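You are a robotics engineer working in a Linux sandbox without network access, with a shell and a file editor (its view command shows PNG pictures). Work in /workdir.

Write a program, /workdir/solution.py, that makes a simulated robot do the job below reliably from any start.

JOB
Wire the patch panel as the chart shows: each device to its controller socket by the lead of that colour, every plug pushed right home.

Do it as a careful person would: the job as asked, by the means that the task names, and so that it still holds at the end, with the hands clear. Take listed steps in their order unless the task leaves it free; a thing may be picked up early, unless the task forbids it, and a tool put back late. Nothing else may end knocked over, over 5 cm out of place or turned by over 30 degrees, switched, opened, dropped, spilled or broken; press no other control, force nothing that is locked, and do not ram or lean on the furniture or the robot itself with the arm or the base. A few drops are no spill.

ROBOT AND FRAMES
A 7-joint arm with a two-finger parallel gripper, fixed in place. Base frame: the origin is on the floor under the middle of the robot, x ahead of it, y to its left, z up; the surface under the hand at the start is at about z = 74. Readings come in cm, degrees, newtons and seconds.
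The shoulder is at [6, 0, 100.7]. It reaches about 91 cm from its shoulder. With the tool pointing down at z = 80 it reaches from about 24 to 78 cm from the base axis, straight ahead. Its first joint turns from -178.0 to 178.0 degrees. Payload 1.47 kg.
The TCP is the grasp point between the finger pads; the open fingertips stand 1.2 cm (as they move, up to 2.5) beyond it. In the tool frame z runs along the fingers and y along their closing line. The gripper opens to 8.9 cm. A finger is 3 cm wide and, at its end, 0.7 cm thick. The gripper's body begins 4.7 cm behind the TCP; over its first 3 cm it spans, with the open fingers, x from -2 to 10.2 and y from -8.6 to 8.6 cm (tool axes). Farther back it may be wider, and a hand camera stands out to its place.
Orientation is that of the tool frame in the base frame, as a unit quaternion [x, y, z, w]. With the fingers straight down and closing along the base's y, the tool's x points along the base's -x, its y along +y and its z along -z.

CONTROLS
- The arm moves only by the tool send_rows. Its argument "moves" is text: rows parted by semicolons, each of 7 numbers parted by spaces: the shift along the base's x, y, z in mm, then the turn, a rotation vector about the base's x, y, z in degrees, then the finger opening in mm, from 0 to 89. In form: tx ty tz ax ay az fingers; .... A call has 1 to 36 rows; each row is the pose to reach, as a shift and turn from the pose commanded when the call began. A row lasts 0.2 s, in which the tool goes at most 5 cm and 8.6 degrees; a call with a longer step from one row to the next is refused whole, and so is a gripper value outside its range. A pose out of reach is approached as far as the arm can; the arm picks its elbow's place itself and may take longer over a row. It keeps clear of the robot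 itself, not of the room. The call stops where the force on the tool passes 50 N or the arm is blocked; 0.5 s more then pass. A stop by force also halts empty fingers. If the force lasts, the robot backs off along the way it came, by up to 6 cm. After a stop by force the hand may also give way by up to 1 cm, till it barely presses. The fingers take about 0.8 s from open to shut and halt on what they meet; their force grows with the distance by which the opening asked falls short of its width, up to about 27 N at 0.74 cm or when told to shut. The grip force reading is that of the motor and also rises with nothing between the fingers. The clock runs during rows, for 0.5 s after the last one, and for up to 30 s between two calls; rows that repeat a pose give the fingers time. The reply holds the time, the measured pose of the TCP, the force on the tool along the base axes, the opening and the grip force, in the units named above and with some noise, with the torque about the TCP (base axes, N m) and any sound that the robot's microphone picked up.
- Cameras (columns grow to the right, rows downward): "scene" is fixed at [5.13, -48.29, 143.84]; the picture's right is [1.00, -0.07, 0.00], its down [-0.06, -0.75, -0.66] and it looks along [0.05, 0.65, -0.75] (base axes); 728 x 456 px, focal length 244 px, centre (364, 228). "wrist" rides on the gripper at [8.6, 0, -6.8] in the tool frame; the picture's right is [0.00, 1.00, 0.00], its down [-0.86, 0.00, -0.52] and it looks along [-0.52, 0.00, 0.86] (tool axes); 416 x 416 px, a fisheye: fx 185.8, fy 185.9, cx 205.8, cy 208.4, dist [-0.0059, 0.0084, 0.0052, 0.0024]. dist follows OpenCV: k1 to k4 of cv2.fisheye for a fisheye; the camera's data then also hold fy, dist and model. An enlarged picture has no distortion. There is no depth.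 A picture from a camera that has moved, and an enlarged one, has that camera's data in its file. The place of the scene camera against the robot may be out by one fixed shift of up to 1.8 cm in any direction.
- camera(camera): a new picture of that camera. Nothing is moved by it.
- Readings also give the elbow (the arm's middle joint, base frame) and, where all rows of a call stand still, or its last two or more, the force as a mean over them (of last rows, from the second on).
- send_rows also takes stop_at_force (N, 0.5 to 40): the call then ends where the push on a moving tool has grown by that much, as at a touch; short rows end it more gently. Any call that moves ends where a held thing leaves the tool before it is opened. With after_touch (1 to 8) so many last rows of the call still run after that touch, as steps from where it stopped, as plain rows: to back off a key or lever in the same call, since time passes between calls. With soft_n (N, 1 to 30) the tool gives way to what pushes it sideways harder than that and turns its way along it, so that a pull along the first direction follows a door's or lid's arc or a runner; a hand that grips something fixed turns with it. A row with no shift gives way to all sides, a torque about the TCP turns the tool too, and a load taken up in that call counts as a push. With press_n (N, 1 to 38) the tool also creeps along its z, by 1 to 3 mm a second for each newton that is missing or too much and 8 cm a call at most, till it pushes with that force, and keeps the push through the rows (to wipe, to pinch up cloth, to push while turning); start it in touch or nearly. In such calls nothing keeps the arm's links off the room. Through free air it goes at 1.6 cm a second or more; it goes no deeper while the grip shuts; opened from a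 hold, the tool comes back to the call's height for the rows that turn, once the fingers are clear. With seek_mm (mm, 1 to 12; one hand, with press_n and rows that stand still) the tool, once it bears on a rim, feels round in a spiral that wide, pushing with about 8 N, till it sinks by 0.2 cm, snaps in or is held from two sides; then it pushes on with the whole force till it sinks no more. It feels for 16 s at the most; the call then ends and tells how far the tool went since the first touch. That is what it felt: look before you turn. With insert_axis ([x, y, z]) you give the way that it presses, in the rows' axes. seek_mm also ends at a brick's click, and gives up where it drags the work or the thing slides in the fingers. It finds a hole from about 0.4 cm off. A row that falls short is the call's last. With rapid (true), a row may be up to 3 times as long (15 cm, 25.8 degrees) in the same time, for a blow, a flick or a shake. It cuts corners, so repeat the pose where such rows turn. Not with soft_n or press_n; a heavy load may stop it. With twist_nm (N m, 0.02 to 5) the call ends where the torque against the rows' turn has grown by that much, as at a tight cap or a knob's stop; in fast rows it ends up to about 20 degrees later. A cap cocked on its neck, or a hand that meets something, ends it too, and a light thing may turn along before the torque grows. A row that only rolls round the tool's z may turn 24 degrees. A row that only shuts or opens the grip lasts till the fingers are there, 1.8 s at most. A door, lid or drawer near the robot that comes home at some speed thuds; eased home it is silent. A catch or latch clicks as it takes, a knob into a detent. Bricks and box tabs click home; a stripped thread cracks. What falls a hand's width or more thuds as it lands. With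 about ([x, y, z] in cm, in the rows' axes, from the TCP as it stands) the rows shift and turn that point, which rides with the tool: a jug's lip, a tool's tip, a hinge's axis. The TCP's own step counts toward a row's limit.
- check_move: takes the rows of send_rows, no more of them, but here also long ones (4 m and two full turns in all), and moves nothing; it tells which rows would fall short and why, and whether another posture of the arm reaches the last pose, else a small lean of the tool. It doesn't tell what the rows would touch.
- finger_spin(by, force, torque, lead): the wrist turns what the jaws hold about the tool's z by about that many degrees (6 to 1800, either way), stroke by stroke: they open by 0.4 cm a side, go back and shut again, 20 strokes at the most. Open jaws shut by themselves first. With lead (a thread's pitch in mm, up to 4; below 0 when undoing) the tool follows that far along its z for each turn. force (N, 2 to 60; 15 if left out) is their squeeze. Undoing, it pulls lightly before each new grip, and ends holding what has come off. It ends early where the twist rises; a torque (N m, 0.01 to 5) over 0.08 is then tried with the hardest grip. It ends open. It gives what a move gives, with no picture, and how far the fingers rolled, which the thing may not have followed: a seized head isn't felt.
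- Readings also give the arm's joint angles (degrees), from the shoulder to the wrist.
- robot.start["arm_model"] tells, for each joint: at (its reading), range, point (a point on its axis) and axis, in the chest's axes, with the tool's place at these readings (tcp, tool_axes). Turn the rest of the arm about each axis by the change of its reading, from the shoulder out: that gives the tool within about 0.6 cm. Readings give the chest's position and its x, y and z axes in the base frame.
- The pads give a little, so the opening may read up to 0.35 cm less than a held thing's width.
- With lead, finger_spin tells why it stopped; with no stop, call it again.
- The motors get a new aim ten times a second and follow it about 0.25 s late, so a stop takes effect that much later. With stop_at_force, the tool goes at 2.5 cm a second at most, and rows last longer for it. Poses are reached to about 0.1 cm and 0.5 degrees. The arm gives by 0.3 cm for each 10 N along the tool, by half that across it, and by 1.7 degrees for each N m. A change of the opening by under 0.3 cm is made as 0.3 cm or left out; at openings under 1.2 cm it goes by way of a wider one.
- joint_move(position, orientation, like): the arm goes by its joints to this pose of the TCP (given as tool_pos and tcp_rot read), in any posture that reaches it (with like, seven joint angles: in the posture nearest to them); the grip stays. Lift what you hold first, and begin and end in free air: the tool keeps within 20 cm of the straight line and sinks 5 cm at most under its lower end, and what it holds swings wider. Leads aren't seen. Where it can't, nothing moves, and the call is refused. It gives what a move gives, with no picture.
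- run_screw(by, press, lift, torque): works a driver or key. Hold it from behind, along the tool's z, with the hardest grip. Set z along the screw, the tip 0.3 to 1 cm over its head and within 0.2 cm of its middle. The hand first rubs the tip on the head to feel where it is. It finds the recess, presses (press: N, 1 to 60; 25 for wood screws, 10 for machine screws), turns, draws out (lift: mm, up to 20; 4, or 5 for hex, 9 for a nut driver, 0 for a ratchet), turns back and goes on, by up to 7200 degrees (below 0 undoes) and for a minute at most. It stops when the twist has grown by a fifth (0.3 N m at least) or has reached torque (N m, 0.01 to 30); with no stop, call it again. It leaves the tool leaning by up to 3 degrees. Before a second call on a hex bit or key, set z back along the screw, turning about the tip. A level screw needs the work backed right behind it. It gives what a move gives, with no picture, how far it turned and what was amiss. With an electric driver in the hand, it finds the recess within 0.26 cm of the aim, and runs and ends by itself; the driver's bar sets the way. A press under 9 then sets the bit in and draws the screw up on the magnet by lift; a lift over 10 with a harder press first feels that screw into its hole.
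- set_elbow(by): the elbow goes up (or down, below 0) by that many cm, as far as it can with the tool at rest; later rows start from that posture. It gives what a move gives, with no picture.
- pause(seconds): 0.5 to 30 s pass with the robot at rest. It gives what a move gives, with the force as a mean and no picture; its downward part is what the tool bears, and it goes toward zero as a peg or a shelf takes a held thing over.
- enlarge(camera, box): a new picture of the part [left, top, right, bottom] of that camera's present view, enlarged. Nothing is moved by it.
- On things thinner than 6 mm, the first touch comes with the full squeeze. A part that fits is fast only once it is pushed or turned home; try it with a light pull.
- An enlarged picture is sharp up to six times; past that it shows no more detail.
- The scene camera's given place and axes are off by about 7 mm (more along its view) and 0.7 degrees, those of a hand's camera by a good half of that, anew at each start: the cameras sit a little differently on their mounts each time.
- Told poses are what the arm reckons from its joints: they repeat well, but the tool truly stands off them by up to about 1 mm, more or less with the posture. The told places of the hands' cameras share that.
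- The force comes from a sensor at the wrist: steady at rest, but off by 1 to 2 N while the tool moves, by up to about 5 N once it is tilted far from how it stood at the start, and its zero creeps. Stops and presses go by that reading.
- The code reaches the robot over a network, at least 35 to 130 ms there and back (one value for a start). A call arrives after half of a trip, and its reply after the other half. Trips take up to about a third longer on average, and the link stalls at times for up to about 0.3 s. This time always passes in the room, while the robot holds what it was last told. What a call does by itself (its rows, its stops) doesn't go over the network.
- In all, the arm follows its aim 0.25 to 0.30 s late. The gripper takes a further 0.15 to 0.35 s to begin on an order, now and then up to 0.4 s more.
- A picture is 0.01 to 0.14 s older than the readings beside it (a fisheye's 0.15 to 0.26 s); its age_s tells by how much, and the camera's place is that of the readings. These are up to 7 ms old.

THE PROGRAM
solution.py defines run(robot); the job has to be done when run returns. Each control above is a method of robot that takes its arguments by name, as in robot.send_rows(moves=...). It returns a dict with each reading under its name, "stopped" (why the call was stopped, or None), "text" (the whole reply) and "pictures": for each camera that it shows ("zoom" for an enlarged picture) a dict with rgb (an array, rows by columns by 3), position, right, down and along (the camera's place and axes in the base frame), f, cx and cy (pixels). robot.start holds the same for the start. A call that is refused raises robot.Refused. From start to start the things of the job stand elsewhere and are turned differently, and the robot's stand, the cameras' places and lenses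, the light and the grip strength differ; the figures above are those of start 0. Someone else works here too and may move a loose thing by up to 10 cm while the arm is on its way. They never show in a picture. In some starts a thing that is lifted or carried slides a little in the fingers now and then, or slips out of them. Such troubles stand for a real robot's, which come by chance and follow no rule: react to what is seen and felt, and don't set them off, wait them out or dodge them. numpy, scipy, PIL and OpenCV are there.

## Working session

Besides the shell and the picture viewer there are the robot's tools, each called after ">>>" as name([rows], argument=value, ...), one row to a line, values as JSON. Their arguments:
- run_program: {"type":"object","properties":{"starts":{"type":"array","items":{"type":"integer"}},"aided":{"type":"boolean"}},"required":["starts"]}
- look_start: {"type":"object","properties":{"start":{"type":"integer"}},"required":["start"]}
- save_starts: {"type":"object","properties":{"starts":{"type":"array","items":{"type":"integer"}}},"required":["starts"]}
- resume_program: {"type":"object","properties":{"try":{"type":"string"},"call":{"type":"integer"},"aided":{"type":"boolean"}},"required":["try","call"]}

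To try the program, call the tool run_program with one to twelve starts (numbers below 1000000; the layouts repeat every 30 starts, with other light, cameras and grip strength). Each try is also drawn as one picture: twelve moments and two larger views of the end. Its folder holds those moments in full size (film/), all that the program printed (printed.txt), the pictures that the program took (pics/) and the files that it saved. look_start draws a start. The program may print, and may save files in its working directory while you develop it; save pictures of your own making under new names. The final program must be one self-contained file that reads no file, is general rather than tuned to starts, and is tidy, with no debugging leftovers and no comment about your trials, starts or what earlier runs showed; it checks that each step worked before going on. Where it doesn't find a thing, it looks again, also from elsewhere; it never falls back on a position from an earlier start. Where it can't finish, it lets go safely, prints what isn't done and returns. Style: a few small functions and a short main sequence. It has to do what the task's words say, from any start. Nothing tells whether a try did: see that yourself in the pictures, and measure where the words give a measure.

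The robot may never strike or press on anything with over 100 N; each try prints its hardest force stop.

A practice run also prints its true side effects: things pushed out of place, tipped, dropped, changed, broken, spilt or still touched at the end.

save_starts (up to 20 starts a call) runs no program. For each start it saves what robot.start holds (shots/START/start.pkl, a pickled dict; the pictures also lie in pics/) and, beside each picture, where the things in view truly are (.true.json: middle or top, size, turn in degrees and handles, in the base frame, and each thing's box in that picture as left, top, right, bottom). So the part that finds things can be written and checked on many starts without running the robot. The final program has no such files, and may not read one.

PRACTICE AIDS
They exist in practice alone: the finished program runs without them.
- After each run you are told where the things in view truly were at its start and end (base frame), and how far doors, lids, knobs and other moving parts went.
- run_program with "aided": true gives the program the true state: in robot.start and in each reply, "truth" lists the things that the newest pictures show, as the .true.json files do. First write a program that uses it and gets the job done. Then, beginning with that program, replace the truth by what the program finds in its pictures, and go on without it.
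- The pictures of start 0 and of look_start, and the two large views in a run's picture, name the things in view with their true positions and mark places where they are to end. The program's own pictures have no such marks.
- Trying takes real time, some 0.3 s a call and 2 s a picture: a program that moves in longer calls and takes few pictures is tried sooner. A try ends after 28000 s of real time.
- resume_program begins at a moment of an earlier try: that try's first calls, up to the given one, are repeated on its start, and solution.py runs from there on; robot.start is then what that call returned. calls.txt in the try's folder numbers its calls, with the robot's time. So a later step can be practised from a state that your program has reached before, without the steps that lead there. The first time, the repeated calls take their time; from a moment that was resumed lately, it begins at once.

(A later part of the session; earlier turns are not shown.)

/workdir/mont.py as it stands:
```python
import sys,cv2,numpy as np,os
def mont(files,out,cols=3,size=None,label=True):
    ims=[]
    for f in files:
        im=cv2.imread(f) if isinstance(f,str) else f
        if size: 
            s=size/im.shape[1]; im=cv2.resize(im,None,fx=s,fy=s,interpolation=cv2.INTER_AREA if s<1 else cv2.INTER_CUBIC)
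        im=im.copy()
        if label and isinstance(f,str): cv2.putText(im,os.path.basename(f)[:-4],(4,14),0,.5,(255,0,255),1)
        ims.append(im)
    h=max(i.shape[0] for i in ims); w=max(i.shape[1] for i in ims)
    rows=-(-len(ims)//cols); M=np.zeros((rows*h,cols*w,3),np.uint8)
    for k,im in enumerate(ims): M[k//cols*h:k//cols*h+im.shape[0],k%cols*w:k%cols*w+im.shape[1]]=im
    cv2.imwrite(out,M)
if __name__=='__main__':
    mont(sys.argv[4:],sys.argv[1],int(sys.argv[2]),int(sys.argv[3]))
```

```bash
cd /workdir && ls && wc -l src/*.py exp.py && cat src/00_head.py src/10_arm.py src/20_view.py
```

```text
exp.py
geo.py
lib0.py
mont.py
pics
runs
shots
show.py
solution.py
src
start0
t_col.py
t_ik.py
t_panel.py
t_plug.py
v
   58 src/00_head.py
   99 src/10_arm.py
   65 src/20_view.py
   90 src/30_panel.py
  145 src/40_plugs.py
   76 src/50_bench.py
   71 exp.py
  604 total
"""Wire the patch panel as its chart shows.

The plugs lie flat and the sockets face up.  Each plug is therefore laid out in front of the panel,
taken again with the hand nearly level, stood upright and pushed home.
Lengths are in cm and angles in degrees, in the base frame.
"""
import itertools
from dataclasses import dataclass

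import cv2
import numpy as np
from scipy import ndimage
from scipy.optimize import least_squares, linear_sum_assignment
from scipy.spatial.transform import Rotation

TABLE = 74.0                                # height of the bench
CRUISE = 94.0                               # the empty hand travels this high, over plugs and cords
UP = np.array([0.0, 0.0, 1.0])
PITCH, ROW_GAP, PANEL_HEIGHT = 4.84, 7.03, 3.2
PANEL_FRONT, PANEL_BACK, PANEL_HALF = -4.9, 15.2, 16.1      # edges, from the controller row's middle
RING = (0.95, 0.78)                         # radius of the printed ring: controller row, device row
BARREL, RADIUS, PIN, SLEEVE = 2.8, 0.65, 1.4, 0.9           # a plug: pin, barrel, then the cord's sleeve
FINGER_TIP, FINGER_HALF = 2.5, 1.5          # the shut fingers' end, beyond the TCP and to each side
LEVEL = 62.0                                # the hand's pitch for taking a lying plug so that it can be stood up


def unit(v):
    return np.asarray(v, float) / np.linalg.norm(v)


def turn(axis, angle):
    return Rotation.from_euler(axis, angle, degrees=True).as_matrix()


def along(heading):
    return turn("z", heading)[:, 0]


def bearing(v):
    return np.degrees(np.arctan2(v[1], v[0]))


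def wrap(angle):
    return (angle + 180) % 360 - 180


def hand(heading, pitch=0.0, roll=0.0):
    """Tool axes: the camera's side faces `heading`, and the fingers swing towards it by `pitch`."""
    return turn("z", heading) @ turn("x", roll) @ turn("y", -pitch) @ np.diag([1.0, -1.0, -1.0])


import pickle, time, os  #DBG
np.set_printoptions(precision=2, suppress=True, linewidth=200)  #DBG
LOG = []  #DBG
def log(*a, level=1):  #DBG
    LOG.append(' '.join(str(np.round(x, 2)) if isinstance(x, (float, np.floating)) else str(x) for x in a))  #DBG
    if os.environ.get('ECHO'): print(LOG[-1])  #DBG
    else: open('log.txt', 'a').write(LOG[-1] + '\n')  #DBG
# ---------------------------------------------------------------- the arm

class Stuck(Exception):
    """A step of the job did not work."""


class Arm:
    """The robot's moves in absolute poses, and a model of its joints to choose postures with."""

    def __init__(self, robot):
        self.robot = robot
        self.note(robot.start)
        self.opening = min(self.width, 8.9)
        model, chest = robot.start["arm_model"], np.array(robot.start["chest axes"]).T
        self.home = np.radians(model["at"]), self.place, self.axes
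        self.limits = np.radians(model["range"]).T
        self.pivots = np.array(model["point"]) @ chest.T + robot.start["chest position"]
        self.hinges = np.array([unit(chest @ axis) for axis in model["axis"]])

    def note(self, reply):
        self.reply, self.width = reply, reply["gripper_width"]
        self.place = np.array(reply["tool_pos"], float)
        self.axes = Rotation.from_quat(reply["tcp_rot"]).as_matrix()
        self.force = np.array(reply.get("mean force", reply["force"]), float)
        log('   .', reply['clock'], self.place, reply['force'], self.width, np.round(reply['joint angles']), (reply['stopped'] or '')[:90], reply.get('heard',''), level=2)  #DBG
        return reply

    def forward(self, joints):
        """The tool's place and axes, and each joint's pivot and hinge."""
        rotation, shift, pivots, hinges = np.eye(3), np.zeros(3), [], []
        steps = Rotation.from_rotvec(self.hinges * (joints - self.home[0])[:, None]).as_matrix()
        for step, pivot, hinge in zip(steps, self.pivots, self.hinges):
            pivots.append(rotation @ pivot + shift)
            hinges.append(rotation @ hinge)
            shift, rotation = shift + rotation @ (pivot - step @ pivot), rotation @ step
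        return rotation @ self.home[1] + shift, rotation @ self.home[2], np.array(pivots), np.array(hinges)

    def posture(self, place, axes):
        """Joint angles for a pose, with the elbow up and no joint near its end, or None."""
        low, high = self.limits
        facing = bearing(place - self.pivots[0])
        roll = wrap(facing - bearing(np.cross(UP, axes[:, 1])))
        joints = np.clip(np.radians([facing, 15, 0, 100, 0, 65, roll]), low + 0.2, high - 0.2)
        for count in range(70):
            tcp, tool, pivots, hinges = self.forward(joints)
            error = np.r_[(place - tcp) / 30, Rotation.from_matrix(axes @ tool.T).as_rotvec()]
            jacobian = np.vstack([np.cross(hinges, tcp - pivots).T / 30, hinges.T])
            inverse = jacobian.T @ np.linalg.inv(jacobian @ jacobian.T + 1e-3 * np.eye(6))
            wish = np.maximum(low + 0.4 - joints, 0) - np.maximum(joints - high + 0.4, 0)
            wish[2] -= 0.4 * joints[2]
            change = inverse @ error + (wish - inverse @ jacobian @ wish) * (count < 40)
            joints = np.clip(joints + change / max(1, np.abs(change).max() / 0.4), low + 0.1, high - 0.1)
            if np.abs(change).max() < 3e-4:
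                break
        good = np.linalg.norm(error) < 3e-3 and abs(joints[2]) < 1.1 and joints[3] > 0.55
        return np.degrees(joints) if good else None

    def follow(self, poses, step=4.0, swing=8.0, rest=0, **options):
        """Go through (place, axes) poses in straight lines; returns why the robot stopped, or None."""
        rows, (place, axes) = [], (self.place, self.axes)
        for goal, goal_axes in poses:
            twist = Rotation.from_matrix(goal_axes @ axes.T).as_rotvec()
            count = int(max(np.linalg.norm(goal - place) / step, np.degrees(np.linalg.norm(twist)) / swing)) + 1
            for share in np.arange(1, count + 1) / count:
                rows.append((place + (goal - place) * share, Rotation.from_rotvec(twist * share).as_matrix() @ axes))
            place, axes = goal, goal_axes
        rows += rows[-1:] * rest
        for first in range(0, len(rows), 20):
            moves = [[*10 * (place - self.place), *Rotation.from_matrix(axes @ self.axes.T).as_rotvec(degrees=True),
                      10 * self.opening] for place, axes in rows[first:first + 20]]
            text = "; ".join(" ".join(f"{value:.2f}" for value in move) for move in moves)
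            if self.note(self.robot.send_rows(moves=text, **options))["stopped"]:
                return self.reply["stopped"]
        return None

    def go(self, place, axes=None, **options):
        return self.follow([(np.asarray(place, float), self.axes if axes is None else axes)], **options)

    def grip(self, opening):
        if abs(opening - self.opening) > 0.05:
            self.opening = opening
            self.go(self.place, rest=2)

    def rise(self, height):
        if self.place[2] < height - 0.5:
            self.go([*self.place[:2], height])

    def fly(self, place, axes):
        """Take the empty hand to a pose by way of a safe height, in the posture chosen for it."""
        above = np.array([*place[:2], max(place[2], CRUISE)])
        joints = self.posture(above, axes)
        if joints is None:
            raise Stuck("a place is out of reach")
        self.rise(CRUISE)
        self.note(self.robot.joint_move(position=above.tolist(), like=joints.tolist(),
                                        orientation=Rotation.from_matrix(axes).as_quat().tolist()))
        self.go(place, axes, rest=1)


# ---------------------------------------------------------------- pictures

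class View:
    """A picture with its camera's geometry; `mount` corrects the camera's told place and axes."""

    def __init__(self, picture, mount=np.zeros(6), tool=None):
        self.picture, self.tool = picture, tool
        self.rgb = np.asarray(picture["rgb"], np.float32)
        told = np.column_stack([picture["right"], picture["down"], picture["along"]])
        self.origin = np.asarray(picture["position"]) + told @ mount[:3]
        self.axes = told @ Rotation.from_rotvec(mount[3:], degrees=True).as_matrix()
        self.focal = np.array([picture["f"], picture.get("fy", picture["f"])])
        self.centre = np.array([picture["cx"], picture["cy"]]) - 0.5

    def project(self, points):
        local = (np.asarray(points, float) - self.origin) @ self.axes
        side, depth = local[..., :2], local[..., 2:]
        if self.picture.get("dist") is None:
            return self.centre + self.focal * side / np.maximum(depth, 1e-3)
        reach = np.linalg.norm(side, axis=-1, keepdims=True) + 1e-9
        angle = np.arctan2(reach, depth)
        bent = angle * np.polyval([*self.picture["dist"][::-1], 1.0], angle ** 2)
        return self.centre + self.focal * side / reach * np.where(angle < 1.08, bent, 9.0)

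    def sample(self, points, image=None):
        """The colours seen at a grid of points, NaN outside the picture."""
        pixels = self.project(points).astype(np.float32)
        return cv2.remap(self.rgb if image is None else image, pixels, None, cv2.INTER_LINEAR,
                         borderValue=(np.nan,) * 3)

    def hidden(self, points):
        """Which points the robot's own hand covers."""
        place, axes, opening = self.tool
        reach = FINGER_TIP - 1.3 * (opening / 8.9) ** 2
        boxes = [((-2, -6, -20), (2.4, 6, -4.5))]
        for side in (-1, 1):
            for width, end in ((0.9, reach + 0.1), (1.7, reach - 2.0), (5.0, reach - 4.3)):
                low, high = sorted(side * (opening / 2 + y) for y in (-0.1, width))
                boxes.append(((-1.6, low, -6), (1.6, high, end)))
        origin, local = (self.origin - place) @ axes, (points - place) @ axes
        return np.any([crosses(origin, local, *box) for box in boxes], axis=0)


def crosses(origin, points, low, high):
    """Whether the lines of sight from `origin` to `points` pass through a box."""
    rays = points - origin + 1e-9
    first, second = (low - origin) / rays, (high - origin) / rays
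    enter, leave = np.minimum(first, second).max(axis=-1), np.maximum(first, second).min(axis=-1)
    return (enter < leave) & (leave > 0) & (enter < 1.05)


def grid(centre, half, step, axes=np.eye(3)):
    """Points of a plane round `centre`: rows run along the first of the axes, columns along the second."""
    rows, columns = (np.arange(-round(h / step), round(h / step) + 1) * step for h in np.broadcast_to(half, 2))
    return centre + rows[:, None, None] * axes[:, 0] + columns[None, :, None] * axes[:, 1]


def log_grey(rgb):
    return np.log(rgb.mean(axis=-1) + 8)


def shifted(image, offset):
    return cv2.warpAffine(image, np.float32([[1, 0, -offset[1]], [0, 1, -offset[0]]]), image.shape[::-1])
```

```bash
cd /workdir && cat src/30_panel.py src/40_plugs.py src/50_bench.py
```

```text
# ---------------------------------------------------------------- the panel

SOCKETS = list(itertools.product(range(2), range(6)))       # (row, place from the left); row 0 is the controller


@dataclass
class Panel:
    origin: np.ndarray      # the middle of the controller row, on the panel's top
    yaw: float

    def point(self, back, left, up=0.0):
        return self.origin + turn("z", self.yaw) @ [back, left, up]

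    def socket(self, row, place):
        return self.point(row * ROW_GAP, (2.5 - place) * PITCH)

    def local(self, points):
        return (np.asarray(points) - self.origin) @ turn("z", self.yaw)

    def distance(self, points):
        """How far points lie beside the panel; below 0 over it."""
        local = self.local(points)
        back = np.abs(local[..., 0] - (PANEL_FRONT + PANEL_BACK) / 2) - (PANEL_BACK - PANEL_FRONT) / 2
        side = np.abs(local[..., 1]) - PANEL_HALF
        return np.hypot(np.maximum(back, 0), np.maximum(side, 0)) + np.minimum(np.maximum(back, side), 0)


def spot_panel(view, around):
    """The best match for a row of light rings in front of a row of dark ones, or None."""
    step = 0.2
    points = grid(np.array([*around[:2], TABLE + PANEL_HEIGHT]), 32, step)
    grey = np.nan_to_num(log_grey(view.sample(points)), nan=4.5)
    blur = lambda size: cv2.GaussianBlur(grey, (0, 0), size / step)
    spots, shade = np.tanh((blur(0.5) - blur(1.0)) / 0.15), blur(0.6)
    best = (0, None)
    for yaw in range(-45, 46, 1):
        model = Panel(np.zeros(3), yaw)
        score = sum((1 - 2 * row) * shifted(spots, model.socket(row, place) / step) for row, place in SOCKETS)
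        for left in np.arange(-2, 3) * PITCH:
            front, back = (shifted(shade, model.point(x, left) / step) for x in (0, ROW_GAP))
            score += np.clip(back - front, -0.6, 0.6)
        if score.max() > best[0]:
            best = (score.max(), Panel(points[np.unravel_index(score.argmax(), score.shape)], yaw))
    return best[1] if best[0] > 7 else None


def find_ring(view, centre, row, slack):
    """The middle of a socket's ring, within `slack` of `centre`, and the share of its rim that shows."""
    step, radius, sign = 0.03, RING[row], 1 - 2 * row
    grey = log_grey(view.sample(grid(centre, radius + slack + 0.4, step)))
    if np.isnan(grey).mean() > 0.3:
        return centre, 0.0
    grey = cv2.GaussianBlur(np.where(np.isnan(grey), np.nanmean(grey), grey), (0, 0), 1.5) * sign
    ways = np.array([along(a)[:2] for a in range(0, 360, 6)])
    middle, edge = (len(grey) - 1) / 2, np.gradient(grey)
    votes = sum(shifted(np.clip(-edge[0] * w[0] - edge[1] * w[1], -0.03, 0.03), w * radius / step) for w in ways)
    votes[np.hypot(*(np.indices(votes.shape) - middle)) > slack / step] = -9
    spot = np.array(np.unravel_index(votes.argmax(), votes.shape), float)
    radii = (radius + np.linspace(-0.2, 0.2, 41)) / step
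    profile = ndimage.map_coordinates(grey, spot[:, None, None] + ways.T[:, :, None] * radii, order=1)
    drop = ndimage.gaussian_filter1d(-np.gradient(profile, axis=1), 2, axis=1)
    rim, strong = spot + ways * radii[drop.argmax(axis=1), None], drop.max(axis=1) > 0.004
    misfit = lambda c: (np.linalg.norm(rim - c[:2], axis=1) - c[2]) * strong
    fit = least_squares(misfit, [*spot, radius / step], loss="cauchy", f_scale=0.7)
    return centre + [*(fit.x[:2] - middle) * step, 0], np.mean(strong & (np.abs(fit.fun) < 2))


def fit_panel(pictures, panel, mount):
    """Fit the panel's place and the hand camera's mount to the rings that several pictures show."""
    for slack in (1.2, 0.3):
        seen = []
        for picture in pictures:
            view = View(picture, mount)
            rings = {s: find_ring(view, panel.socket(*s), s[0], slack) for s in SOCKETS}
            seen.append({s: view.project(point) for s, (point, share) in rings.items() if share > 0.7})

        def misfit(x):
            model = Panel(x[:3], x[3])
            errors = [View(picture, x[4:]).project([model.socket(*s) for s in rings]) - list(rings.values())
                      for picture, rings in zip(pictures, seen) if rings]
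            return np.concatenate([*(e.ravel() for e in errors), x[4:] * 2, [(x[2] - TABLE - PANEL_HEIGHT) * 100]])

        if sum(len(rings) >= 6 for rings in seen) < 3:
            return None
        fit = least_squares(misfit, [*panel.origin, panel.yaw, *mount], loss="soft_l1")
        panel, mount = Panel(fit.x[:3], fit.x[3]), fit.x[4:]
    log('fit',[len(r) for r in seen],np.sqrt(np.mean(fit.fun**2)).round(2),fit.x.round(2))  #DBG
    return panel, mount


# ---------------------------------------------------------------- leads and plugs

HUES = {"red": (1.1, 0.1), "green": (-0.95, -0.5), "blue": (-0.45, 0.9), "yellow": (0.15, -1.2)}
COLOURS = [*HUES, "white", "black"]


def chroma(rgb):
    """Log red and log blue against green."""
    logs = np.log(rgb + 8)
    return logs[..., [0, 2]] - logs[..., 1:2]


def ramp(x, low, high):
    return np.clip((x - low) / (high - low), 0, 1)


def smooth_mean(values, weights, size):
    blur = lambda image: cv2.GaussianBlur(np.float32(image), (0, 0), size)
    overall = np.sum(values * weights) / (np.sum(weights) + 1e-6)
    return (blur(values * weights) + 0.02 * overall) / (blur(weights) + 0.02)


def narrow(match, step):
    """Drop what is too broad to be a lead."""
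    disc = lambda size: cv2.getStructuringElement(cv2.MORPH_ELLIPSE, (round(size / step) | 1,) * 2)
    solid = cv2.morphologyEx(np.uint8(match > 0.3), cv2.MORPH_OPEN, disc(3.4))
    return np.float32(match * (1 - cv2.dilate(solid, disc(2.0))))


@dataclass
class Plug:
    centre: np.ndarray      # the middle of the barrel
    axis: np.ndarray        # towards the pin
    colour: str
    score: float = 0.0

    @property
    def tip(self):
        return self.centre + self.axis * (BARREL / 2 + PIN)


class Patch:
    """A flat piece of a view, with how much each of its points looks like each lead."""

    def __init__(self, view, points, bench):
        self.origin, self.points = view.origin, points
        self.step = np.linalg.norm(points[0, 1] - points[0, 0])
        rgb = view.sample(points)
        self.seen = ~np.isnan(rgb[..., 0]) & ~view.hidden(points)
        self.bare = self.seen & ~bench.behind_panel(view.origin, points)
        self.rgb = rgb = np.nan_to_num(rgb, nan=100.0)
        tint, grey = chroma(rgb) - bench.white, log_grey(rgb)
        wood = bench.wood - bench.white
        plain = self.bare & (np.linalg.norm(tint - wood, axis=-1) < 0.08)
        light = grey - smooth_mean(grey, plain, 1.5 / self.step)
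        self.match = {}
        for colour, hue in HUES.items():
            way = np.array(hue) - wood
            ahead, aside = (tint - wood) @ unit(way), np.abs((tint - wood) @ unit([-way[1], way[0]]))
            self.match[colour] = ramp(ahead, 0.2, 0.5) * ramp(aside / np.maximum(ahead, 0.1), 0.6, 0.4) * self.seen
        dull = ramp(np.linalg.norm(tint, axis=-1), 0.4, 0.25) * self.bare
        halo = ndimage.maximum_filter(self.match["blue"], round(0.6 / self.step))
        self.match["white"] = dull * ramp(tint @ wood / (wood @ wood), 0.7, 0.3) * ramp(light, -0.35, -0.1) * (1 - halo)
        self.match["black"] = dull * ramp(light, -0.45, -0.85)
        self.match["blue"] *= np.where(self.bare, 1, ramp(tint[..., 1], 0.45, 0.6))
        self.match = {colour: narrow(match, self.step) for colour, match in self.match.items()}

    def at(self, image, points):
        """The values of one of the patch's images at points of its plane."""
        base = self.points[0, 0]
        ways = np.column_stack([self.points[1, 0] - base, self.points[0, 1] - base]) / self.step ** 2
        return ndimage.map_coordinates(np.float32(image), np.moveaxis((points - base) @ ways, -1, 0), order=1)


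def plug_score(patch, colour, centres, heading):
    """How well plugs lying at these centres with this heading explain the patch, 1 at best."""
    def mean(spans, sides):
        offsets = np.array([[a, b, 0] for a in spans for b in sides]) @ turn("z", heading).T
        return patch.at(patch.match[colour], centres[:, None] + offsets).mean(axis=1)

    barrel = mean(np.linspace(-1.15, 1.15, 6), (-0.42, -0.15, 0.15, 0.42))
    flanks = mean(np.linspace(-1.2, 1.2, 5), (-1.05, 1.05))
    nose, shoulders = mean((1.9, 2.3), (-0.45, 0.45)), mean((-2.0, -2.4), (-0.65, 0.65))
    cord, beyond = mean((-1.8, -2.2, -2.7, -3.1), (0,)), mean((3.0, 3.4), (0,))
    return 0.8 * barrel + 0.2 * cord - 0.5 * flanks - 0.2 * nose - 0.1 * shoulders - 0.1 * beyond


def spot_plugs(patch, colour):
    """The plugs of one colour that lie in the patch's plane, best first."""
    thick = cv2.GaussianBlur(np.float32(patch.match[colour]), (0, 0), 0.45 / patch.step)
    peaks = np.argwhere((thick == ndimage.maximum_filter(thick, round(1.2 / patch.step))) & (thick > 0.55))
    found = []
    for peak in sorted(map(tuple, peaks), key=lambda p: -thick[p])[:16]:
        centres = grid(patch.points[peak], 1.2, 0.2).reshape(-1, 3)
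        scores = np.array([plug_score(patch, colour, centres, heading) for heading in range(0, 360, 10)])
        heading, spot = np.unravel_index(scores.argmax(), scores.shape)
        found.append(Plug(centres[spot], along(10 * heading), colour, scores.max()))
    plugs = []
    for plug in sorted(found, key=lambda p: -p.score):
        if plug.score > 0.5 and all(np.linalg.norm(plug.centre - other.centre) > 1.25 for other in plugs):
            plugs.append(plug)
    return plugs


def outline(plug, origin, points):
    """How far outside the plug's barrel and sleeve the rays from `origin` through `points` pass."""
    rays = points - origin
    rays = rays / np.linalg.norm(rays, axis=-1, keepdims=True)
    cos, offset = rays @ plug.axis, origin - plug.centre
    sin = np.sqrt(np.maximum(1 - cos ** 2, 1e-4))
    side = np.abs(np.cross(rays, plug.axis) @ offset) / sin
    lengthwise = (offset @ plug.axis - cos * (rays @ offset)) / sin ** 2

    def cylinder(middle, length, radius):
        bulge = np.sqrt(np.maximum(radius ** 2 - side ** 2, 0)) * np.abs(cos)
        return np.maximum(side - radius, (np.abs(lengthwise - middle) - length / 2) * sin - bulge)

    return np.minimum(cylinder(0, BARREL, RADIUS), cylinder(-(BARREL + SLEEVE) / 2, SLEEVE, 0.3))


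def fit_plug(plug, patches):
    """Refine a lying plug's place on close views; with two of them also its height and slope."""
    samples = []
    for patch in patches:
        gap = outline(plug, patch.origin, patch.points)
        near = (patch.bare if plug.colour not in HUES else patch.seen) & (gap < 0.7)
        samples.append((patch.origin, patch.points[near], patch.match[plug.colour][near]))

    def model(x):
        return Plug(plug.centre + x[:3], turn("z", 20 * x[3]) @ unit(plug.axis + UP * x[4] / 3), plug.colour)

    def misfit(x, blur):
        shapes = [ramp(outline(model(x), origin, points), blur, -blur) - match for origin, points, match in samples]
        return np.concatenate([*shapes, x[[2, 4]] * (1 if len(patches) > 1 else 50)])

    x = np.zeros(5)
    for blur in (0.3, 0.08):
        x = least_squares(misfit, x, args=(blur,), loss="soft_l1", f_scale=0.3, max_nfev=25).x
    fitted = model(x)
    gaps = np.concatenate([outline(fitted, origin, points) for origin, points, _ in samples])
    match = np.concatenate([sample[2] for sample in samples])
    fitted.score = match[gaps < -0.08].sum() / max(np.sum(gaps < -0.08), 1) - match[gaps > 0.15].sum() / max(np.sum(gaps > 0.15), 1)
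    return fitted


# ---------------------------------------------------------------- looking at the bench

class Bench:
    """The arm, its hand camera, and what has been learned about the bench."""

    def __init__(self, robot):
        self.robot, self.arm = robot, Arm(robot)
        self.lens = robot.start["pictures"]["wrist"]
        lens = View(self.lens)
        self.eye = (lens.origin - self.arm.place) @ self.arm.axes, self.arm.axes.T @ lens.axes
        self.mount = np.zeros(6)
        self.panel = self.white = self.wood = None
        self.wired = {}         # socket: colour of the plug in it
        self.last_seen = {}     # colour: where a loose plug of it lay
        self.count = 0  #DBG

    def look(self, centre, radius, tag=''):
        """An enlarged picture of the ball round `centre`."""
        arm = self.arm
        origin, axes = arm.place + arm.axes @ self.eye[0], arm.axes @ self.eye[1]
        lens = View({**self.lens, "position": origin, **dict(zip(("right", "down", "along"), axes.T))})
        half = lens.focal[0] * np.arctan(radius / np.linalg.norm(centre - origin))
        middle = np.clip(lens.project(centre), 45 + half, len(lens.rgb) - 45 - half)
        box = [int(value) for value in (*(middle - half), *(middle + half))]
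        reply = self.robot.enlarge(camera="wrist", box=box)  #DBG
        picture = reply["pictures"]["zoom"]  #DBG
        self.count += 1; log('  pic', self.count, tag, box)  #DBG
        pickle.dump(dict(tag=tag, pic=picture, tool=(arm.place, arm.axes, arm.width), mount=self.mount, centre=centre, radius=radius, panel=self.panel and (self.panel.origin, self.panel.yaw), white=self.white, wood=self.wood, wired=self.wired, truth=reply.get('truth'), clock=arm.reply['clock']), open(f'v{self.count:03d}_{tag}.pkl', 'wb'))  #DBG
        #REL picture = self.robot.enlarge(camera="wrist", box=box)["pictures"]["zoom"]
        return View(picture, self.mount, (arm.place, arm.axes, arm.width))

    def hover(self, point, height, heading=None):
        """Put the camera about `height` over a point, as near straight above it as the arm reaches."""
        heading = bearing(point) if heading is None else heading
        for pitch, back in ((15, 0), (25, 6), (35, 12), (45, 20), (55, 30)):
            axes = hand(heading, pitch)
            place = point + UP * height - axes @ self.eye[0] - unit([*point[:2], 0]) * back
            if self.arm.posture(place, axes) is not None and self.arm.posture([*place[:2], CRUISE], axes) is not None:
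                return self.arm.fly(place, axes)
        raise Stuck("there is no view of a place")

    def behind_panel(self, origin, points):
        """Which points are seen against the panel or the tabs that hold it down."""
        origin, points = self.panel.local(origin), self.panel.local(points)
        middle = (PANEL_FRONT + PANEL_BACK) / 2
        boxes = [((PANEL_FRONT - 0.1, -PANEL_HALF - 0.1, -PANEL_HEIGHT), (PANEL_BACK, PANEL_HALF + 0.1, 0.1)),
                 ((middle - 1.4, -PANEL_HALF - 2.2, -PANEL_HEIGHT), (middle + 1.4, PANEL_HALF + 2.2, 0.7 - PANEL_HEIGHT))]
        return np.any([crosses(origin, points, *box) for box in boxes], axis=0)

    def patch(self, centre, radius, step, tag=''):
        return Patch(self.look(centre, radius, tag), grid(centre, radius * 1.15, step), self)

    def survey_panel(self):
        """Find the panel, and use its sockets to calibrate the hand camera and its colours."""
        for side in (0, 20, -20):
            around = np.array([52.0, side, TABLE])
            self.hover(around, 36)
            panel = spot_panel(self.look(around, 30, 'find'), around)
            if panel is None:
                continue
            middle, pictures = panel.point(ROW_GAP / 2, 0), []
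            for heading, pitch, back, left, up in ((0, 20, -10, 0, 22), (-75, 15, -6, 8, 18), (75, 15, -6, -8, 18),
                                                   (-80, 60, 0, 16, 15), (-120, -15, -4, -8, 15)):
                self.arm.fly(panel.point(back, left, up), hand(panel.yaw + heading, pitch))
                pictures.append(self.look(middle, 15, 'cal').picture)
            fit = fit_panel(pictures, panel, self.mount)
            if fit is not None:
                self.panel, self.mount = fit
                view, axes = View(pictures[0], self.mount), turn("z", self.panel.yaw)
                strip = lambda *at: np.nanmedian(view.sample(grid(self.panel.point(*at), (0.6, 14), 0.2, axes)), (0, 1))
                self.white, self.wood = chroma(strip(ROW_GAP + 2, 0)), chroma(strip(PANEL_FRONT - 3, 0, -PANEL_HEIGHT))
                log('colours', self.white, self.wood)  #DBG
                return
        raise Stuck("the panel was not found")
```

```bash
cd /workdir && cat exp.py show.py; ls runs; nproc
```

```text
def scene(b,tag):
    v=View(b.robot.start['pictures']['scene']); c=b.panel.point(-5,0,2); uv=v.project(c); r=v.focal[0]*30/np.linalg.norm(c-v.origin)
    rep=b.robot.enlarge(camera='scene',box=[int(max(0,uv[0]-r)),int(max(0,uv[1]-r*.8)),int(min(728,uv[0]+r)),int(min(456,uv[1]+r*.8))]); b.count+=1
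    pickle.dump(dict(pic=rep['pictures']['zoom']),open(f'v{b.count:03d}_s{tag}.pkl','wb'))
    log('scene',b.count,tag,[(t['centre'],t['top_z']) for t in rep.get('truth',[]) if t['name']=='patch lead' and t['top_z']>78])
def find(b,colour,around,radius=22):
    around=np.array([*around[:2],TABLE+RADIUS]); b.hover(around,34)
    P=[p for p in spot_plugs(b.patch(around,radius,.15,'wide'),colour) if b.panel.distance(p.centre)>0.5]; log('found',[(p.centre,bearing(p.axis),p.score) for p in P]); return P
def close(b,p,r=4,tag='close'):
    pa=b.patch(p.centre,r,.06,tag); c=min(spot_plugs(pa,p.colour),key=lambda q:np.linalg.norm(q.centre-p.centre)); return c,pa
def pick(b,p,h):
    a=b.arm; h0=bearing(p.axis); a.grip(2.0)
    for roll,pitch in sorted(itertools.product((0,-10,10,-20,20),(0,-15,15)),key=lambda x:np.hypot(*x)):
        if all(a.posture(p.centre+UP*z,hand(h,pitch,roll)) is not None for z in (2,20)): break
    a.fly(p.centre+UP*14-along(h)*3,hand(h,pitch,roll)); p,p1=close(b,p,6)
    a.go(p.centre-a.axes[:,2]*6,rest=1); p,p2=close(b,p); p=fit_plug(p,[p1,p2]); log('fit',p)
    h+=wrap(bearing(p.axis)-h0); R=hand(h,pitch,roll)
    a.go(p.centre-R[:,2]*3,R); a.go(p.centre-R[:,2]*1.5,step=.3,stop_at_force=3); log('touch',a.place)
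    a.go(a.place+UP*.1); a.grip(0); log('width',a.width); assert a.width>1
    return p,h
def carry(b,h,d,via,goal):
    a=b.arm; z=TABLE+FINGER_TIP
    pts=[a.place+UP*8]+[np.array([*v,z+8]) for v in via]+[np.array([*goal[:2],z+8])]
    a.follow([(q,hand(h+d*min(i,2)/min(2,len(pts)-1))) for i,q in enumerate(pts)],step=3)
    a.go([*goal[:2],z+.15])
def pivot(b,colour):
    a=b.arm; h=bearing(a.axes[:,0]); c=np.array([*a.place[:2],TABLE+RADIUS]); a.grip(1.7)
    def pose(c,h,t,up):
        R=hand(h,t); corner=c+along(h)*(-1.5+1.1*t/LEVEL); corner[2]=TABLE+up
        return corner-R@[-FINGER_HALF,0,FINGER_TIP],R
    a.follow([pose(c,h,t,.2) for t in np.linspace(0,LEVEL,9)[1:]],rest=1)
    p=Plug(c,along(h),colour); p=fit_plug(p,[b.patch(c,3.3,.06,'caged')]); log('caged',(p.centre-c)@turn('z',h),wrap(bearing(p.axis)-h),p.score)
    c=c+along(h)*((p.centre-c)@along(h)); a.go(*pose(c,h,LEVEL,.2)); a.go(*pose(c,h,LEVEL,-.3),step=.2,stop_at_force=2.5); log('touch',a.place-pose(c,h,LEVEL,0)[0]); a.go(a.place+UP*.05)
    a.grip(0); assert a.width>1
    p=fit_plug(Plug(c,along(h),colour),[b.patch(c,3.3,.06,'held')]); log('held',a.width,(p.centre-a.place)@a.axes,wrap(bearing(p.axis)-h),p.score)
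    tip=(p.centre+along(h)*(BARREL/2+PIN)-a.place)@a.axes
    a.follow([(a.place+UP*6,a.axes),(a.place+UP*16,hand(h,LEVEL-90))],rest=1)
    return tip
def insert(b,tip,s,h):
    a=b.arm; R=hand(h,LEVEL-90); S=b.panel.socket(*s); at=lambda up:S+UP*up-R@tip
    a.go(at(11),R,rest=1); v=b.look(S,5,'above'); log('ring',find_ring(v,S,s[0],.4)[0]-S)
    a.go(at(1),R,rest=1); a.go(at(.6),R,rest=2); f0=a.force; v=b.look(S+UP*1.5,3.2,'near'); log('ring',find_ring(v,S,s[0],.4)[0]-S)
    a.go(at(-PIN),step=.2,stop_at_force=3); snap=False
    for i in range(22):
        F=a.force-f0; log('push',a.place+a.axes@tip-S,F,a.reply.get('heard'))
        snap='snap' in str(a.reply.get('heard'))
        if snap or F[2]>24: break
        a.go(a.place+[*np.clip(F[:2]*.025,-.1,.1),-.16]-unit([*S[:2],0])*.03*(F[2]>2),rest=2)
    for i in range(3):
        F=a.force-f0
        if F[2]<2: break
        a.go(a.place+UP*F[2]*.05+unit([*S[:2],0])*F[2]*.01+[*F[:2]*.02,0],rest=2); log('ease',a.place+a.axes@tip-S,a.force-f0)
    a.grip(2.0); a.go(a.place-a.axes[:,2]*4,rest=1); b.look(S+UP*1.5,3.2,'free'); a.go(a.place+UP*12,step=2); a.rise(CRUISE); assert snap
def run(robot):
    b=Bench(robot); b.survey_panel(); a=b.arm
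    for n,(colour,dev,con,y) in enumerate([('red',0,1,30),('yellow',2,0,-28),('blue',4,3,-30),('black',1,2,-38),('white',5,4,25),('green',3,5,35)]):
      try:
        P=find(b,colour,[48,y]); p=min(P[:2],key=lambda p:p.centre[0]); S=b.panel.socket(0,con); sg=np.sign(y)
        al=bearing(p.centre); h=al+wrap(bearing(p.axis)+180-al)
        p,h=pick(b,p,h); goal=np.array([S[0]-18,S[1]-sg*10,TABLE+RADIUS])
        carry(b,h,wrap(-sg*90-bearing(p.axis)),[(32,sg*32),(32,sg*10)],goal); a.grip(2.0); a.go(a.place+UP*10,rest=1)
        p=close(b,Plug(goal,along(0),colour),7,'placed')[0]; scene(b,'laid')
        p,h=pick(b,p,bearing(p.axis)); goal=np.array([S[0]-14,p.centre[1],0]); carry(b,h,-sg*85-h,[],goal)
        insert(b,pivot(b,colour),(0,con),-sg*115)
        P=find(b,colour,S+[-12,sg*8,0],25); p=P[0]; scene(b,'one')
        al=bearing(p.centre); h=al+wrap(bearing(p.axis)-al); sg=np.sign(h-al)
        p,h=pick(b,p,h); goal=np.array([S[0]-14,np.clip(p.centre[1],S[1]-14,S[1]+14),0]); carry(b,h,sg*85-h,[],goal)
        insert(b,pivot(b,colour),(1,dev),sg*115)
        b.hover(b.panel.point(0,0),34); b.look(b.panel.point(0,0),22,'over'); scene(b,'two')
      except Exception as e:
        import traceback; log('FAIL',colour,traceback.format_exc()[-300:]); a.grip(2.0); a.rise(CRUISE); scene(b,'fail')
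import sys,glob,pickle,os,re,cv2,numpy as np
from mont import mont
# show.py run cols size spec...   spec: a-b | n | tag
d=glob.glob('runs/'+sys.argv[1])[0]; F=sorted(glob.glob(d+'/v*_*.pkl')); ims=[]
for s in sys.argv[4:]:
    for f in F:
        n=int(os.path.basename(f)[1:4]); tag=os.path.basename(f)[5:-4]; m=re.fullmatch(r'(\d+)(?:-(\d+))?',s)
        if (m and int(m[1])<=n<=int(m[2] or m[1])) or s==tag:
            im=pickle.load(open(f,'rb'))['pic']['rgb'][...,::-1].copy(); cv2.putText(im,f'{n} {tag}',(4,20),0,.7,(255,0,255),2); ims.append(im)
mont(ims,'v/m.jpg',int(sys.argv[2]),int(sys.argv[3]))
003_start0
004_start1
005_start11
005_start19
005_start21
005_start3
005_start6
005_start8
006_start1
006_start5
007_start1
007_start5
008_start5
009_start1
009_start25
009_start5
009_start9
2
```

```bash
cd /workdir && python show.py 009_start1 6 300 caged held free && grep -v '^   \.' runs/009_start1/log.txt | grep -v '  pic' | cut -c1-200 | head -150
```

```text
fit [12, 12, 12, 12, 12] 0.59 [56.94 -4.91 77.21 -0.85 -0.19 -0.33 -0.27  0.08 -0.06  0.95]
colours [ 0.06 -0.07] [ 0.14 -0.23]
found [(array([39.75, 20.25, 74.65]), np.float64(150.0), np.float32(0.99410266)), (array([42.  , 23.55, 74.65]), np.float64(150.0), np.float32(0.9920326))]
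fit Plug(centre=array([40.26, 19.96, 74.85]), axis=array([-0.86,  0.51, -0.06]), colour='red', score=np.float64(0.9779142081256249))
touch [40.24 19.96 76.52]
width 1.29
scene 11 laid []
fit Plug(centre=array([37.99, -7.96, 74.43]), axis=array([ 0.43, -0.9 ,  0.  ]), colour='red', score=np.float64(0.936045378996942))
touch [37.97 -7.92 76.51]
width 1.29
caged [0.38 0.59 0.  ] 24.96 0.93
touch [ 0.01 -0.04  0.  ]
held 1.33 [-0.58 -0.22  2.88] 4.35 0.69
ring [-0.13  0.08  0.  ]
ring [-0.04  0.09  0.  ]
push [0.07 0.03 0.18] [-0.11 -0.17  0.34] None
push [-0.01 -0.07  0.09] [-0.52 -0.14  1.84] None
push [ 0.01 -0.07  0.08] [-2.43 -0.85  4.87] None
push [-0.05 -0.07 -0.16] [-0.89 -0.77  3.48] None
push [-0.04 -0.1  -0.26] [-0.61 -0.42  4.96] None
push [-0.04 -0.11 -0.53] [ 0.58 -0.46  3.42] None
push [-0.04 -0.11 -0.55] [ 0.45 -0.57  4.19] None
push [-0.06 -0.08 -0.66] [-0.84 -0.56  7.31] None
push [-0.05 -0.08 -0.66] [ 1.   -0.04  7.29] None
push [-0.05 -0.11 -0.7 ] [-0.01 -0.04 10.03] None
push [-0.04 -0.11 -0.75] [-0.93  0.06 11.99] None
push [-0.06 -0.1  -0.81] [-1.81  0.11 13.94] None
push [-0.03 -0.11 -1.2 ] [ 1.59 -0.39  9.5 ] snap
ease [-0.06 -0.12 -1.21] [ 4.52 -0.35  0.89]
found [(array([42.79, 20.2 , 74.65]), np.float64(130.0), np.float32(0.9784661)), (array([49.19,  3.9 , 74.65]), np.float64(-160.00000000000003), np.float32(0.80376565)), (array([50.74,  4.75, 74.65]),
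scene 20 one [([50.5, 7.7, 77.5], 83.6)]
fit Plug(centre=array([42.71, 20.05, 74.31]), axis=array([-0.59,  0.81, -0.01]), colour='red', score=np.float64(0.9286236636676671))
touch [42.74 20.04 76.53]
width 1.29
caged [1.46 0.8  0.  ] 27.63 0.93
touch [ 0.01 -0.06  0.  ]
held 1.36 [-0.36 -0.36  3.28] 13.56 0.79
ring [-0.35  0.08  0.  ]
ring [-0.41 -0.06  0.  ]
push [-0.03  0.07 -0.32] [-0.16  0.42  0.11] None
push [-0.03  0.05 -0.33] [-0.54  0.08  1.86] None
push [-0.04  0.04 -0.36] [-1.04 -0.19  3.98] None
push [-0.03  0.04 -0.4 ] [-2.22 -0.53  6.97] None
push [-0.03  0.04 -0.43] [-1.05 -0.41  7.88] None
push [-0.03  0.04 -0.45] [-1.4  -0.51  9.45] None
push [-0.06  0.03 -0.47] [-1.3   0.03 10.5 ] None
push [-0.05  0.03 -0.51] [-1.42 -0.63 13.12] None
push [-0.04  0.04 -0.53] [-0.98 -0.15 14.19] None
push [-0.03  0.03 -0.55] [-1.51 -0.18 15.76] None
push [-0.03  0.05 -0.6 ] [-0.92 -0.85 18.1 ] None
push [-0.02  0.06 -0.63] [-0.78 -0.4  19.49] None
push [ 0.01  0.06 -0.64] [-1.27 -0.48 21.13] None
push [ 0.02  0.07 -0.65] [-0.15 -0.25 23.34] None
push [-0.01  0.11 -0.69] [-0.52 -0.22 24.48] None
ease [-0.45 -0.07 -0.94] [-1.61 -0.46  7.26]
ease [-0.47 -0.06 -0.94] [-0.04 -0.16  1.03]
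FAIL red n insert
    a.grip(2.0); a.go(a.place-a.axes[:,2]*4,rest=1); b.look(S+UP*1.5,3.2,'free'); a.go(a.place+UP*12,step=2); a.rise(CRUISE); assert snap
                                                                                                                                     ^^^^
AssertionError

scene 28 fail [([61.9, 8.9, 79.4], 83.6)]
found [(array([ 44.85, -27.55,  74.65]), np.float64(150.0), np.float32(0.9998081)), (array([ 46.95, -24.1 ,  74.65]), np.float64(150.0), np.float32(0.9996441))]
fit Plug(centre=array([ 44.9 , -27.53,  74.53]), axis=array([-0.86,  0.52,  0.02]), colour='yellow', score=np.float64(0.9752849274084454))
touch [ 44.89 -27.54  76.54]
width 1.29
scene 33 laid [([61.9, 8.9, 79.4], 83.6)]
fit Plug(centre=array([39.14, 17.24, 74.38]), axis=array([ 0.01,  1.  , -0.05]), colour='yellow', score=np.float64(0.9330645815443231))
touch [39.21 17.31 76.53]
width 1.29
caged [0.07 0.16 0.  ] -2.07 0.92
touch [-0.11  0.04 -0.02]
held 1.29 [-0.73 -0.13  2.56] -2.46 0.89
ring [-0.44 -0.14  0.  ]
ring [-0.37 -0.23  0.  ]
push [-0.01 -0.03 -0.09] [-0.14 -0.03  0.63] None
push [ 0.   -0.02 -0.09] [-1.31 -0.31  4.1 ] None
push [-0.   -0.02 -0.09] [-2.2  -0.59  6.21] None
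push [ 0.01 -0.03 -0.09] [-1.36 -0.61  8.78] None
push [ 0.02 -0.03 -0.09] [-1.09 -0.21 10.11] None
push [ 0.02 -0.01 -0.1 ] [-0.98 -0.81 13.06] None
push [ 0.03 -0.01 -0.1 ] [-0.8  -0.3  14.45] None
push [ 0.05  0.   -0.1 ] [-1.83 -0.36 17.93] None
push [ 0.04 -0.   -0.1 ] [-0.86 -0.43 18.97] None
push [ 0.04 -0.   -0.14] [-2.06 -0.7  22.18] None
push [ 0.01  0.04 -0.3 ] [-0.63 -0.45 21.92] None
push [ 0.02  0.04 -0.39] [-1.01 -0.25 22.94] None
push [-0.05  0.15 -0.52] [-1.07  0.54 23.5 ] None
push [-0.05  0.17 -0.56] [-1.47  0.9  24.62] None
ease [-0.54 -0.02 -0.91] [0.99 1.27 3.32]
ease [-0.54 -0.04 -0.8 ] [-1.17  1.55  0.57]
FAIL yellow n insert
    a.grip(2.0); a.go(a.place-a.axes[:,2]*4,rest=1); b.look(S+UP*1.5,3.2,'free'); a.go(a.place+UP*12,step=2); a.rise(CRUISE); assert snap
                                                                                                                                     ^^^^
AssertionError

scene 41 fail [([61.8, 9.1, 79.3], 83.6)]
found [(array([ 63.75, -34.8 ,  74.65]), np.float64(180.0), np.float32(1.0)), (array([ 63.5 , -38.9 ,  74.65]), np.float64(180.0), np.float32(0.9764951))]
fit Plug(centre=array([ 63.54, -38.37,  74.41]), axis=array([-0.99,  0.08,  0.1 ]), colour='blue', score=np.float64(0.9734273729699139))
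touch [ 63.6  -38.42  76.7 ]
width 1.29
scene 46 laid [([61.8, 9.1, 79.3], 83.6)]
fit Plug(centre=array([38.8 ,  2.74, 74.53]), axis=array([-0.06,  1.  ,  0.01]), colour='blue', score=np.float64(0.9533984230274096))
touch [38.78  2.69 76.54]
width 1.29
caged [ 0.18  0.16 -0.  ] -0.11 0.87
touch [ 0.02 -0.03  0.  ]
held 1.29 [-0.74 -0.06  2.56] -2.9 0.86
ring [-0.05 -0.03  0.  ]
ring [-0.15 -0.11  0.  ]
push [ 0.   -0.02 -0.15] [-0.06  0.36  0.54] None
push [-0.01 -0.03 -0.17] [-0.72  0.09  2.67] None
push [-0.1  -0.04 -0.4 ] [-0.54 -1.04  3.61] None
push [-0.09 -0.03 -0.47] [-0.69 -0.7   4.27] None
push [-0.11 -0.06 -0.55] [-1.55 -0.51  5.99] None
push [-0.11 -0.06 -0.82] [ 1.59 -0.65  3.39] None
push [-0.12 -0.05 -0.85] [ 0.5  -0.99  5.5 ] None
push [-0.11 -0.06 -0.89] [ 0.21 -0.21  7.31] None
push [-0.12 -0.05 -0.96] [-0.54 -0.03  9.11] None
push [-0.11 -0.04 -1.  ] [-1.45  0.14 11.05] None
push [-0.1  -0.04 -1.02] [-0.93 -0.4  12.37] None
push [-0.1  -0.04 -1.07] [-1.04  0.43 14.07] None
push [-0.13 -0.05 -1.5 ] [ 0.92  0.1  10.22] snap
ease [-0.14 -0.04 -1.5 ] [ 4.81 -0.83  1.05]
found [(array([ 53.  , -24.68,  74.65]), np.float64(-69.99999999999999), np.float32(0.999617)), (array([49.1 , -5.88, 74.65]), np.float64(130.0), np.float32(0.6118521))]
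scene 55 one [([61.8, 9.1, 79.3], 83.6), ([51.5, -11.4, 77.4], 83.1)]
fit Plug(centre=array([ 53.18, -24.3 ,  74.47]), axis=array([ 0.39, -0.92, -0.01]), colour='blue', score=np.float64(0.9435426280979748))
touch [ 53.2  -24.27  76.52]
width 1.29
caged [0.26 0.23 0.  ] -6.97 0.91
touch [0.06 0.01 0.01]
held 1.33 [-0.74 -0.09  2.54] -4.53 0.8
ring [-0.05  0.22  0.  ]
ring [0.17 0.29 0.  ]
push [0.02 0.02 0.03] [ 0.7  -0.03  0.1 ] None
push [ 0.11  0.04 -0.03] [0.91 0.5  1.  ] None
push [ 0.11  0.05 -0.14] [0.59 0.69 2.29] None
push [ 0.09  0.05 -0.2 ] [1.04 0.41 3.49] None
push [ 0.11  0.05 -0.26] [0.75 0.46 4.88] None
push [ 0.11  0.06 -0.56] [1.24 0.36 3.73] None
push [ 0.11  0.06 -0.59] [0.83 0.38 4.66] None
push [ 0.1   0.04 -0.62] [-0.08  0.64  6.52] None
push [ 0.11  0.03 -0.65] [-0.83  0.83  8.07] None
push [ 0.09  0.02 -0.73] [-0.5   0.7  10.62] None
push [ 0.09  0.03 -0.78] [-1.96  0.22 12.51] None
push [ 0.09  0.08 -0.82] [-0.22  0.51 13.75] None
push [ 0.04  0.05 -1.23] [ 0.74  0.28 11.56] snap
ease [ 0.02  0.04 -1.23] [ 4.21 -1.08  1.12]
scene 64 two [([61.8, 9.1, 79.3], 83.6), ([47.1, -0.7, 75.7], 78.1), ([60.1, -13.9, 80.3], 83.2)]
found [(array([ 45.15, -26.9 ,  74.65]), np.float64(170.0), np.float32(0.58460444))]
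```

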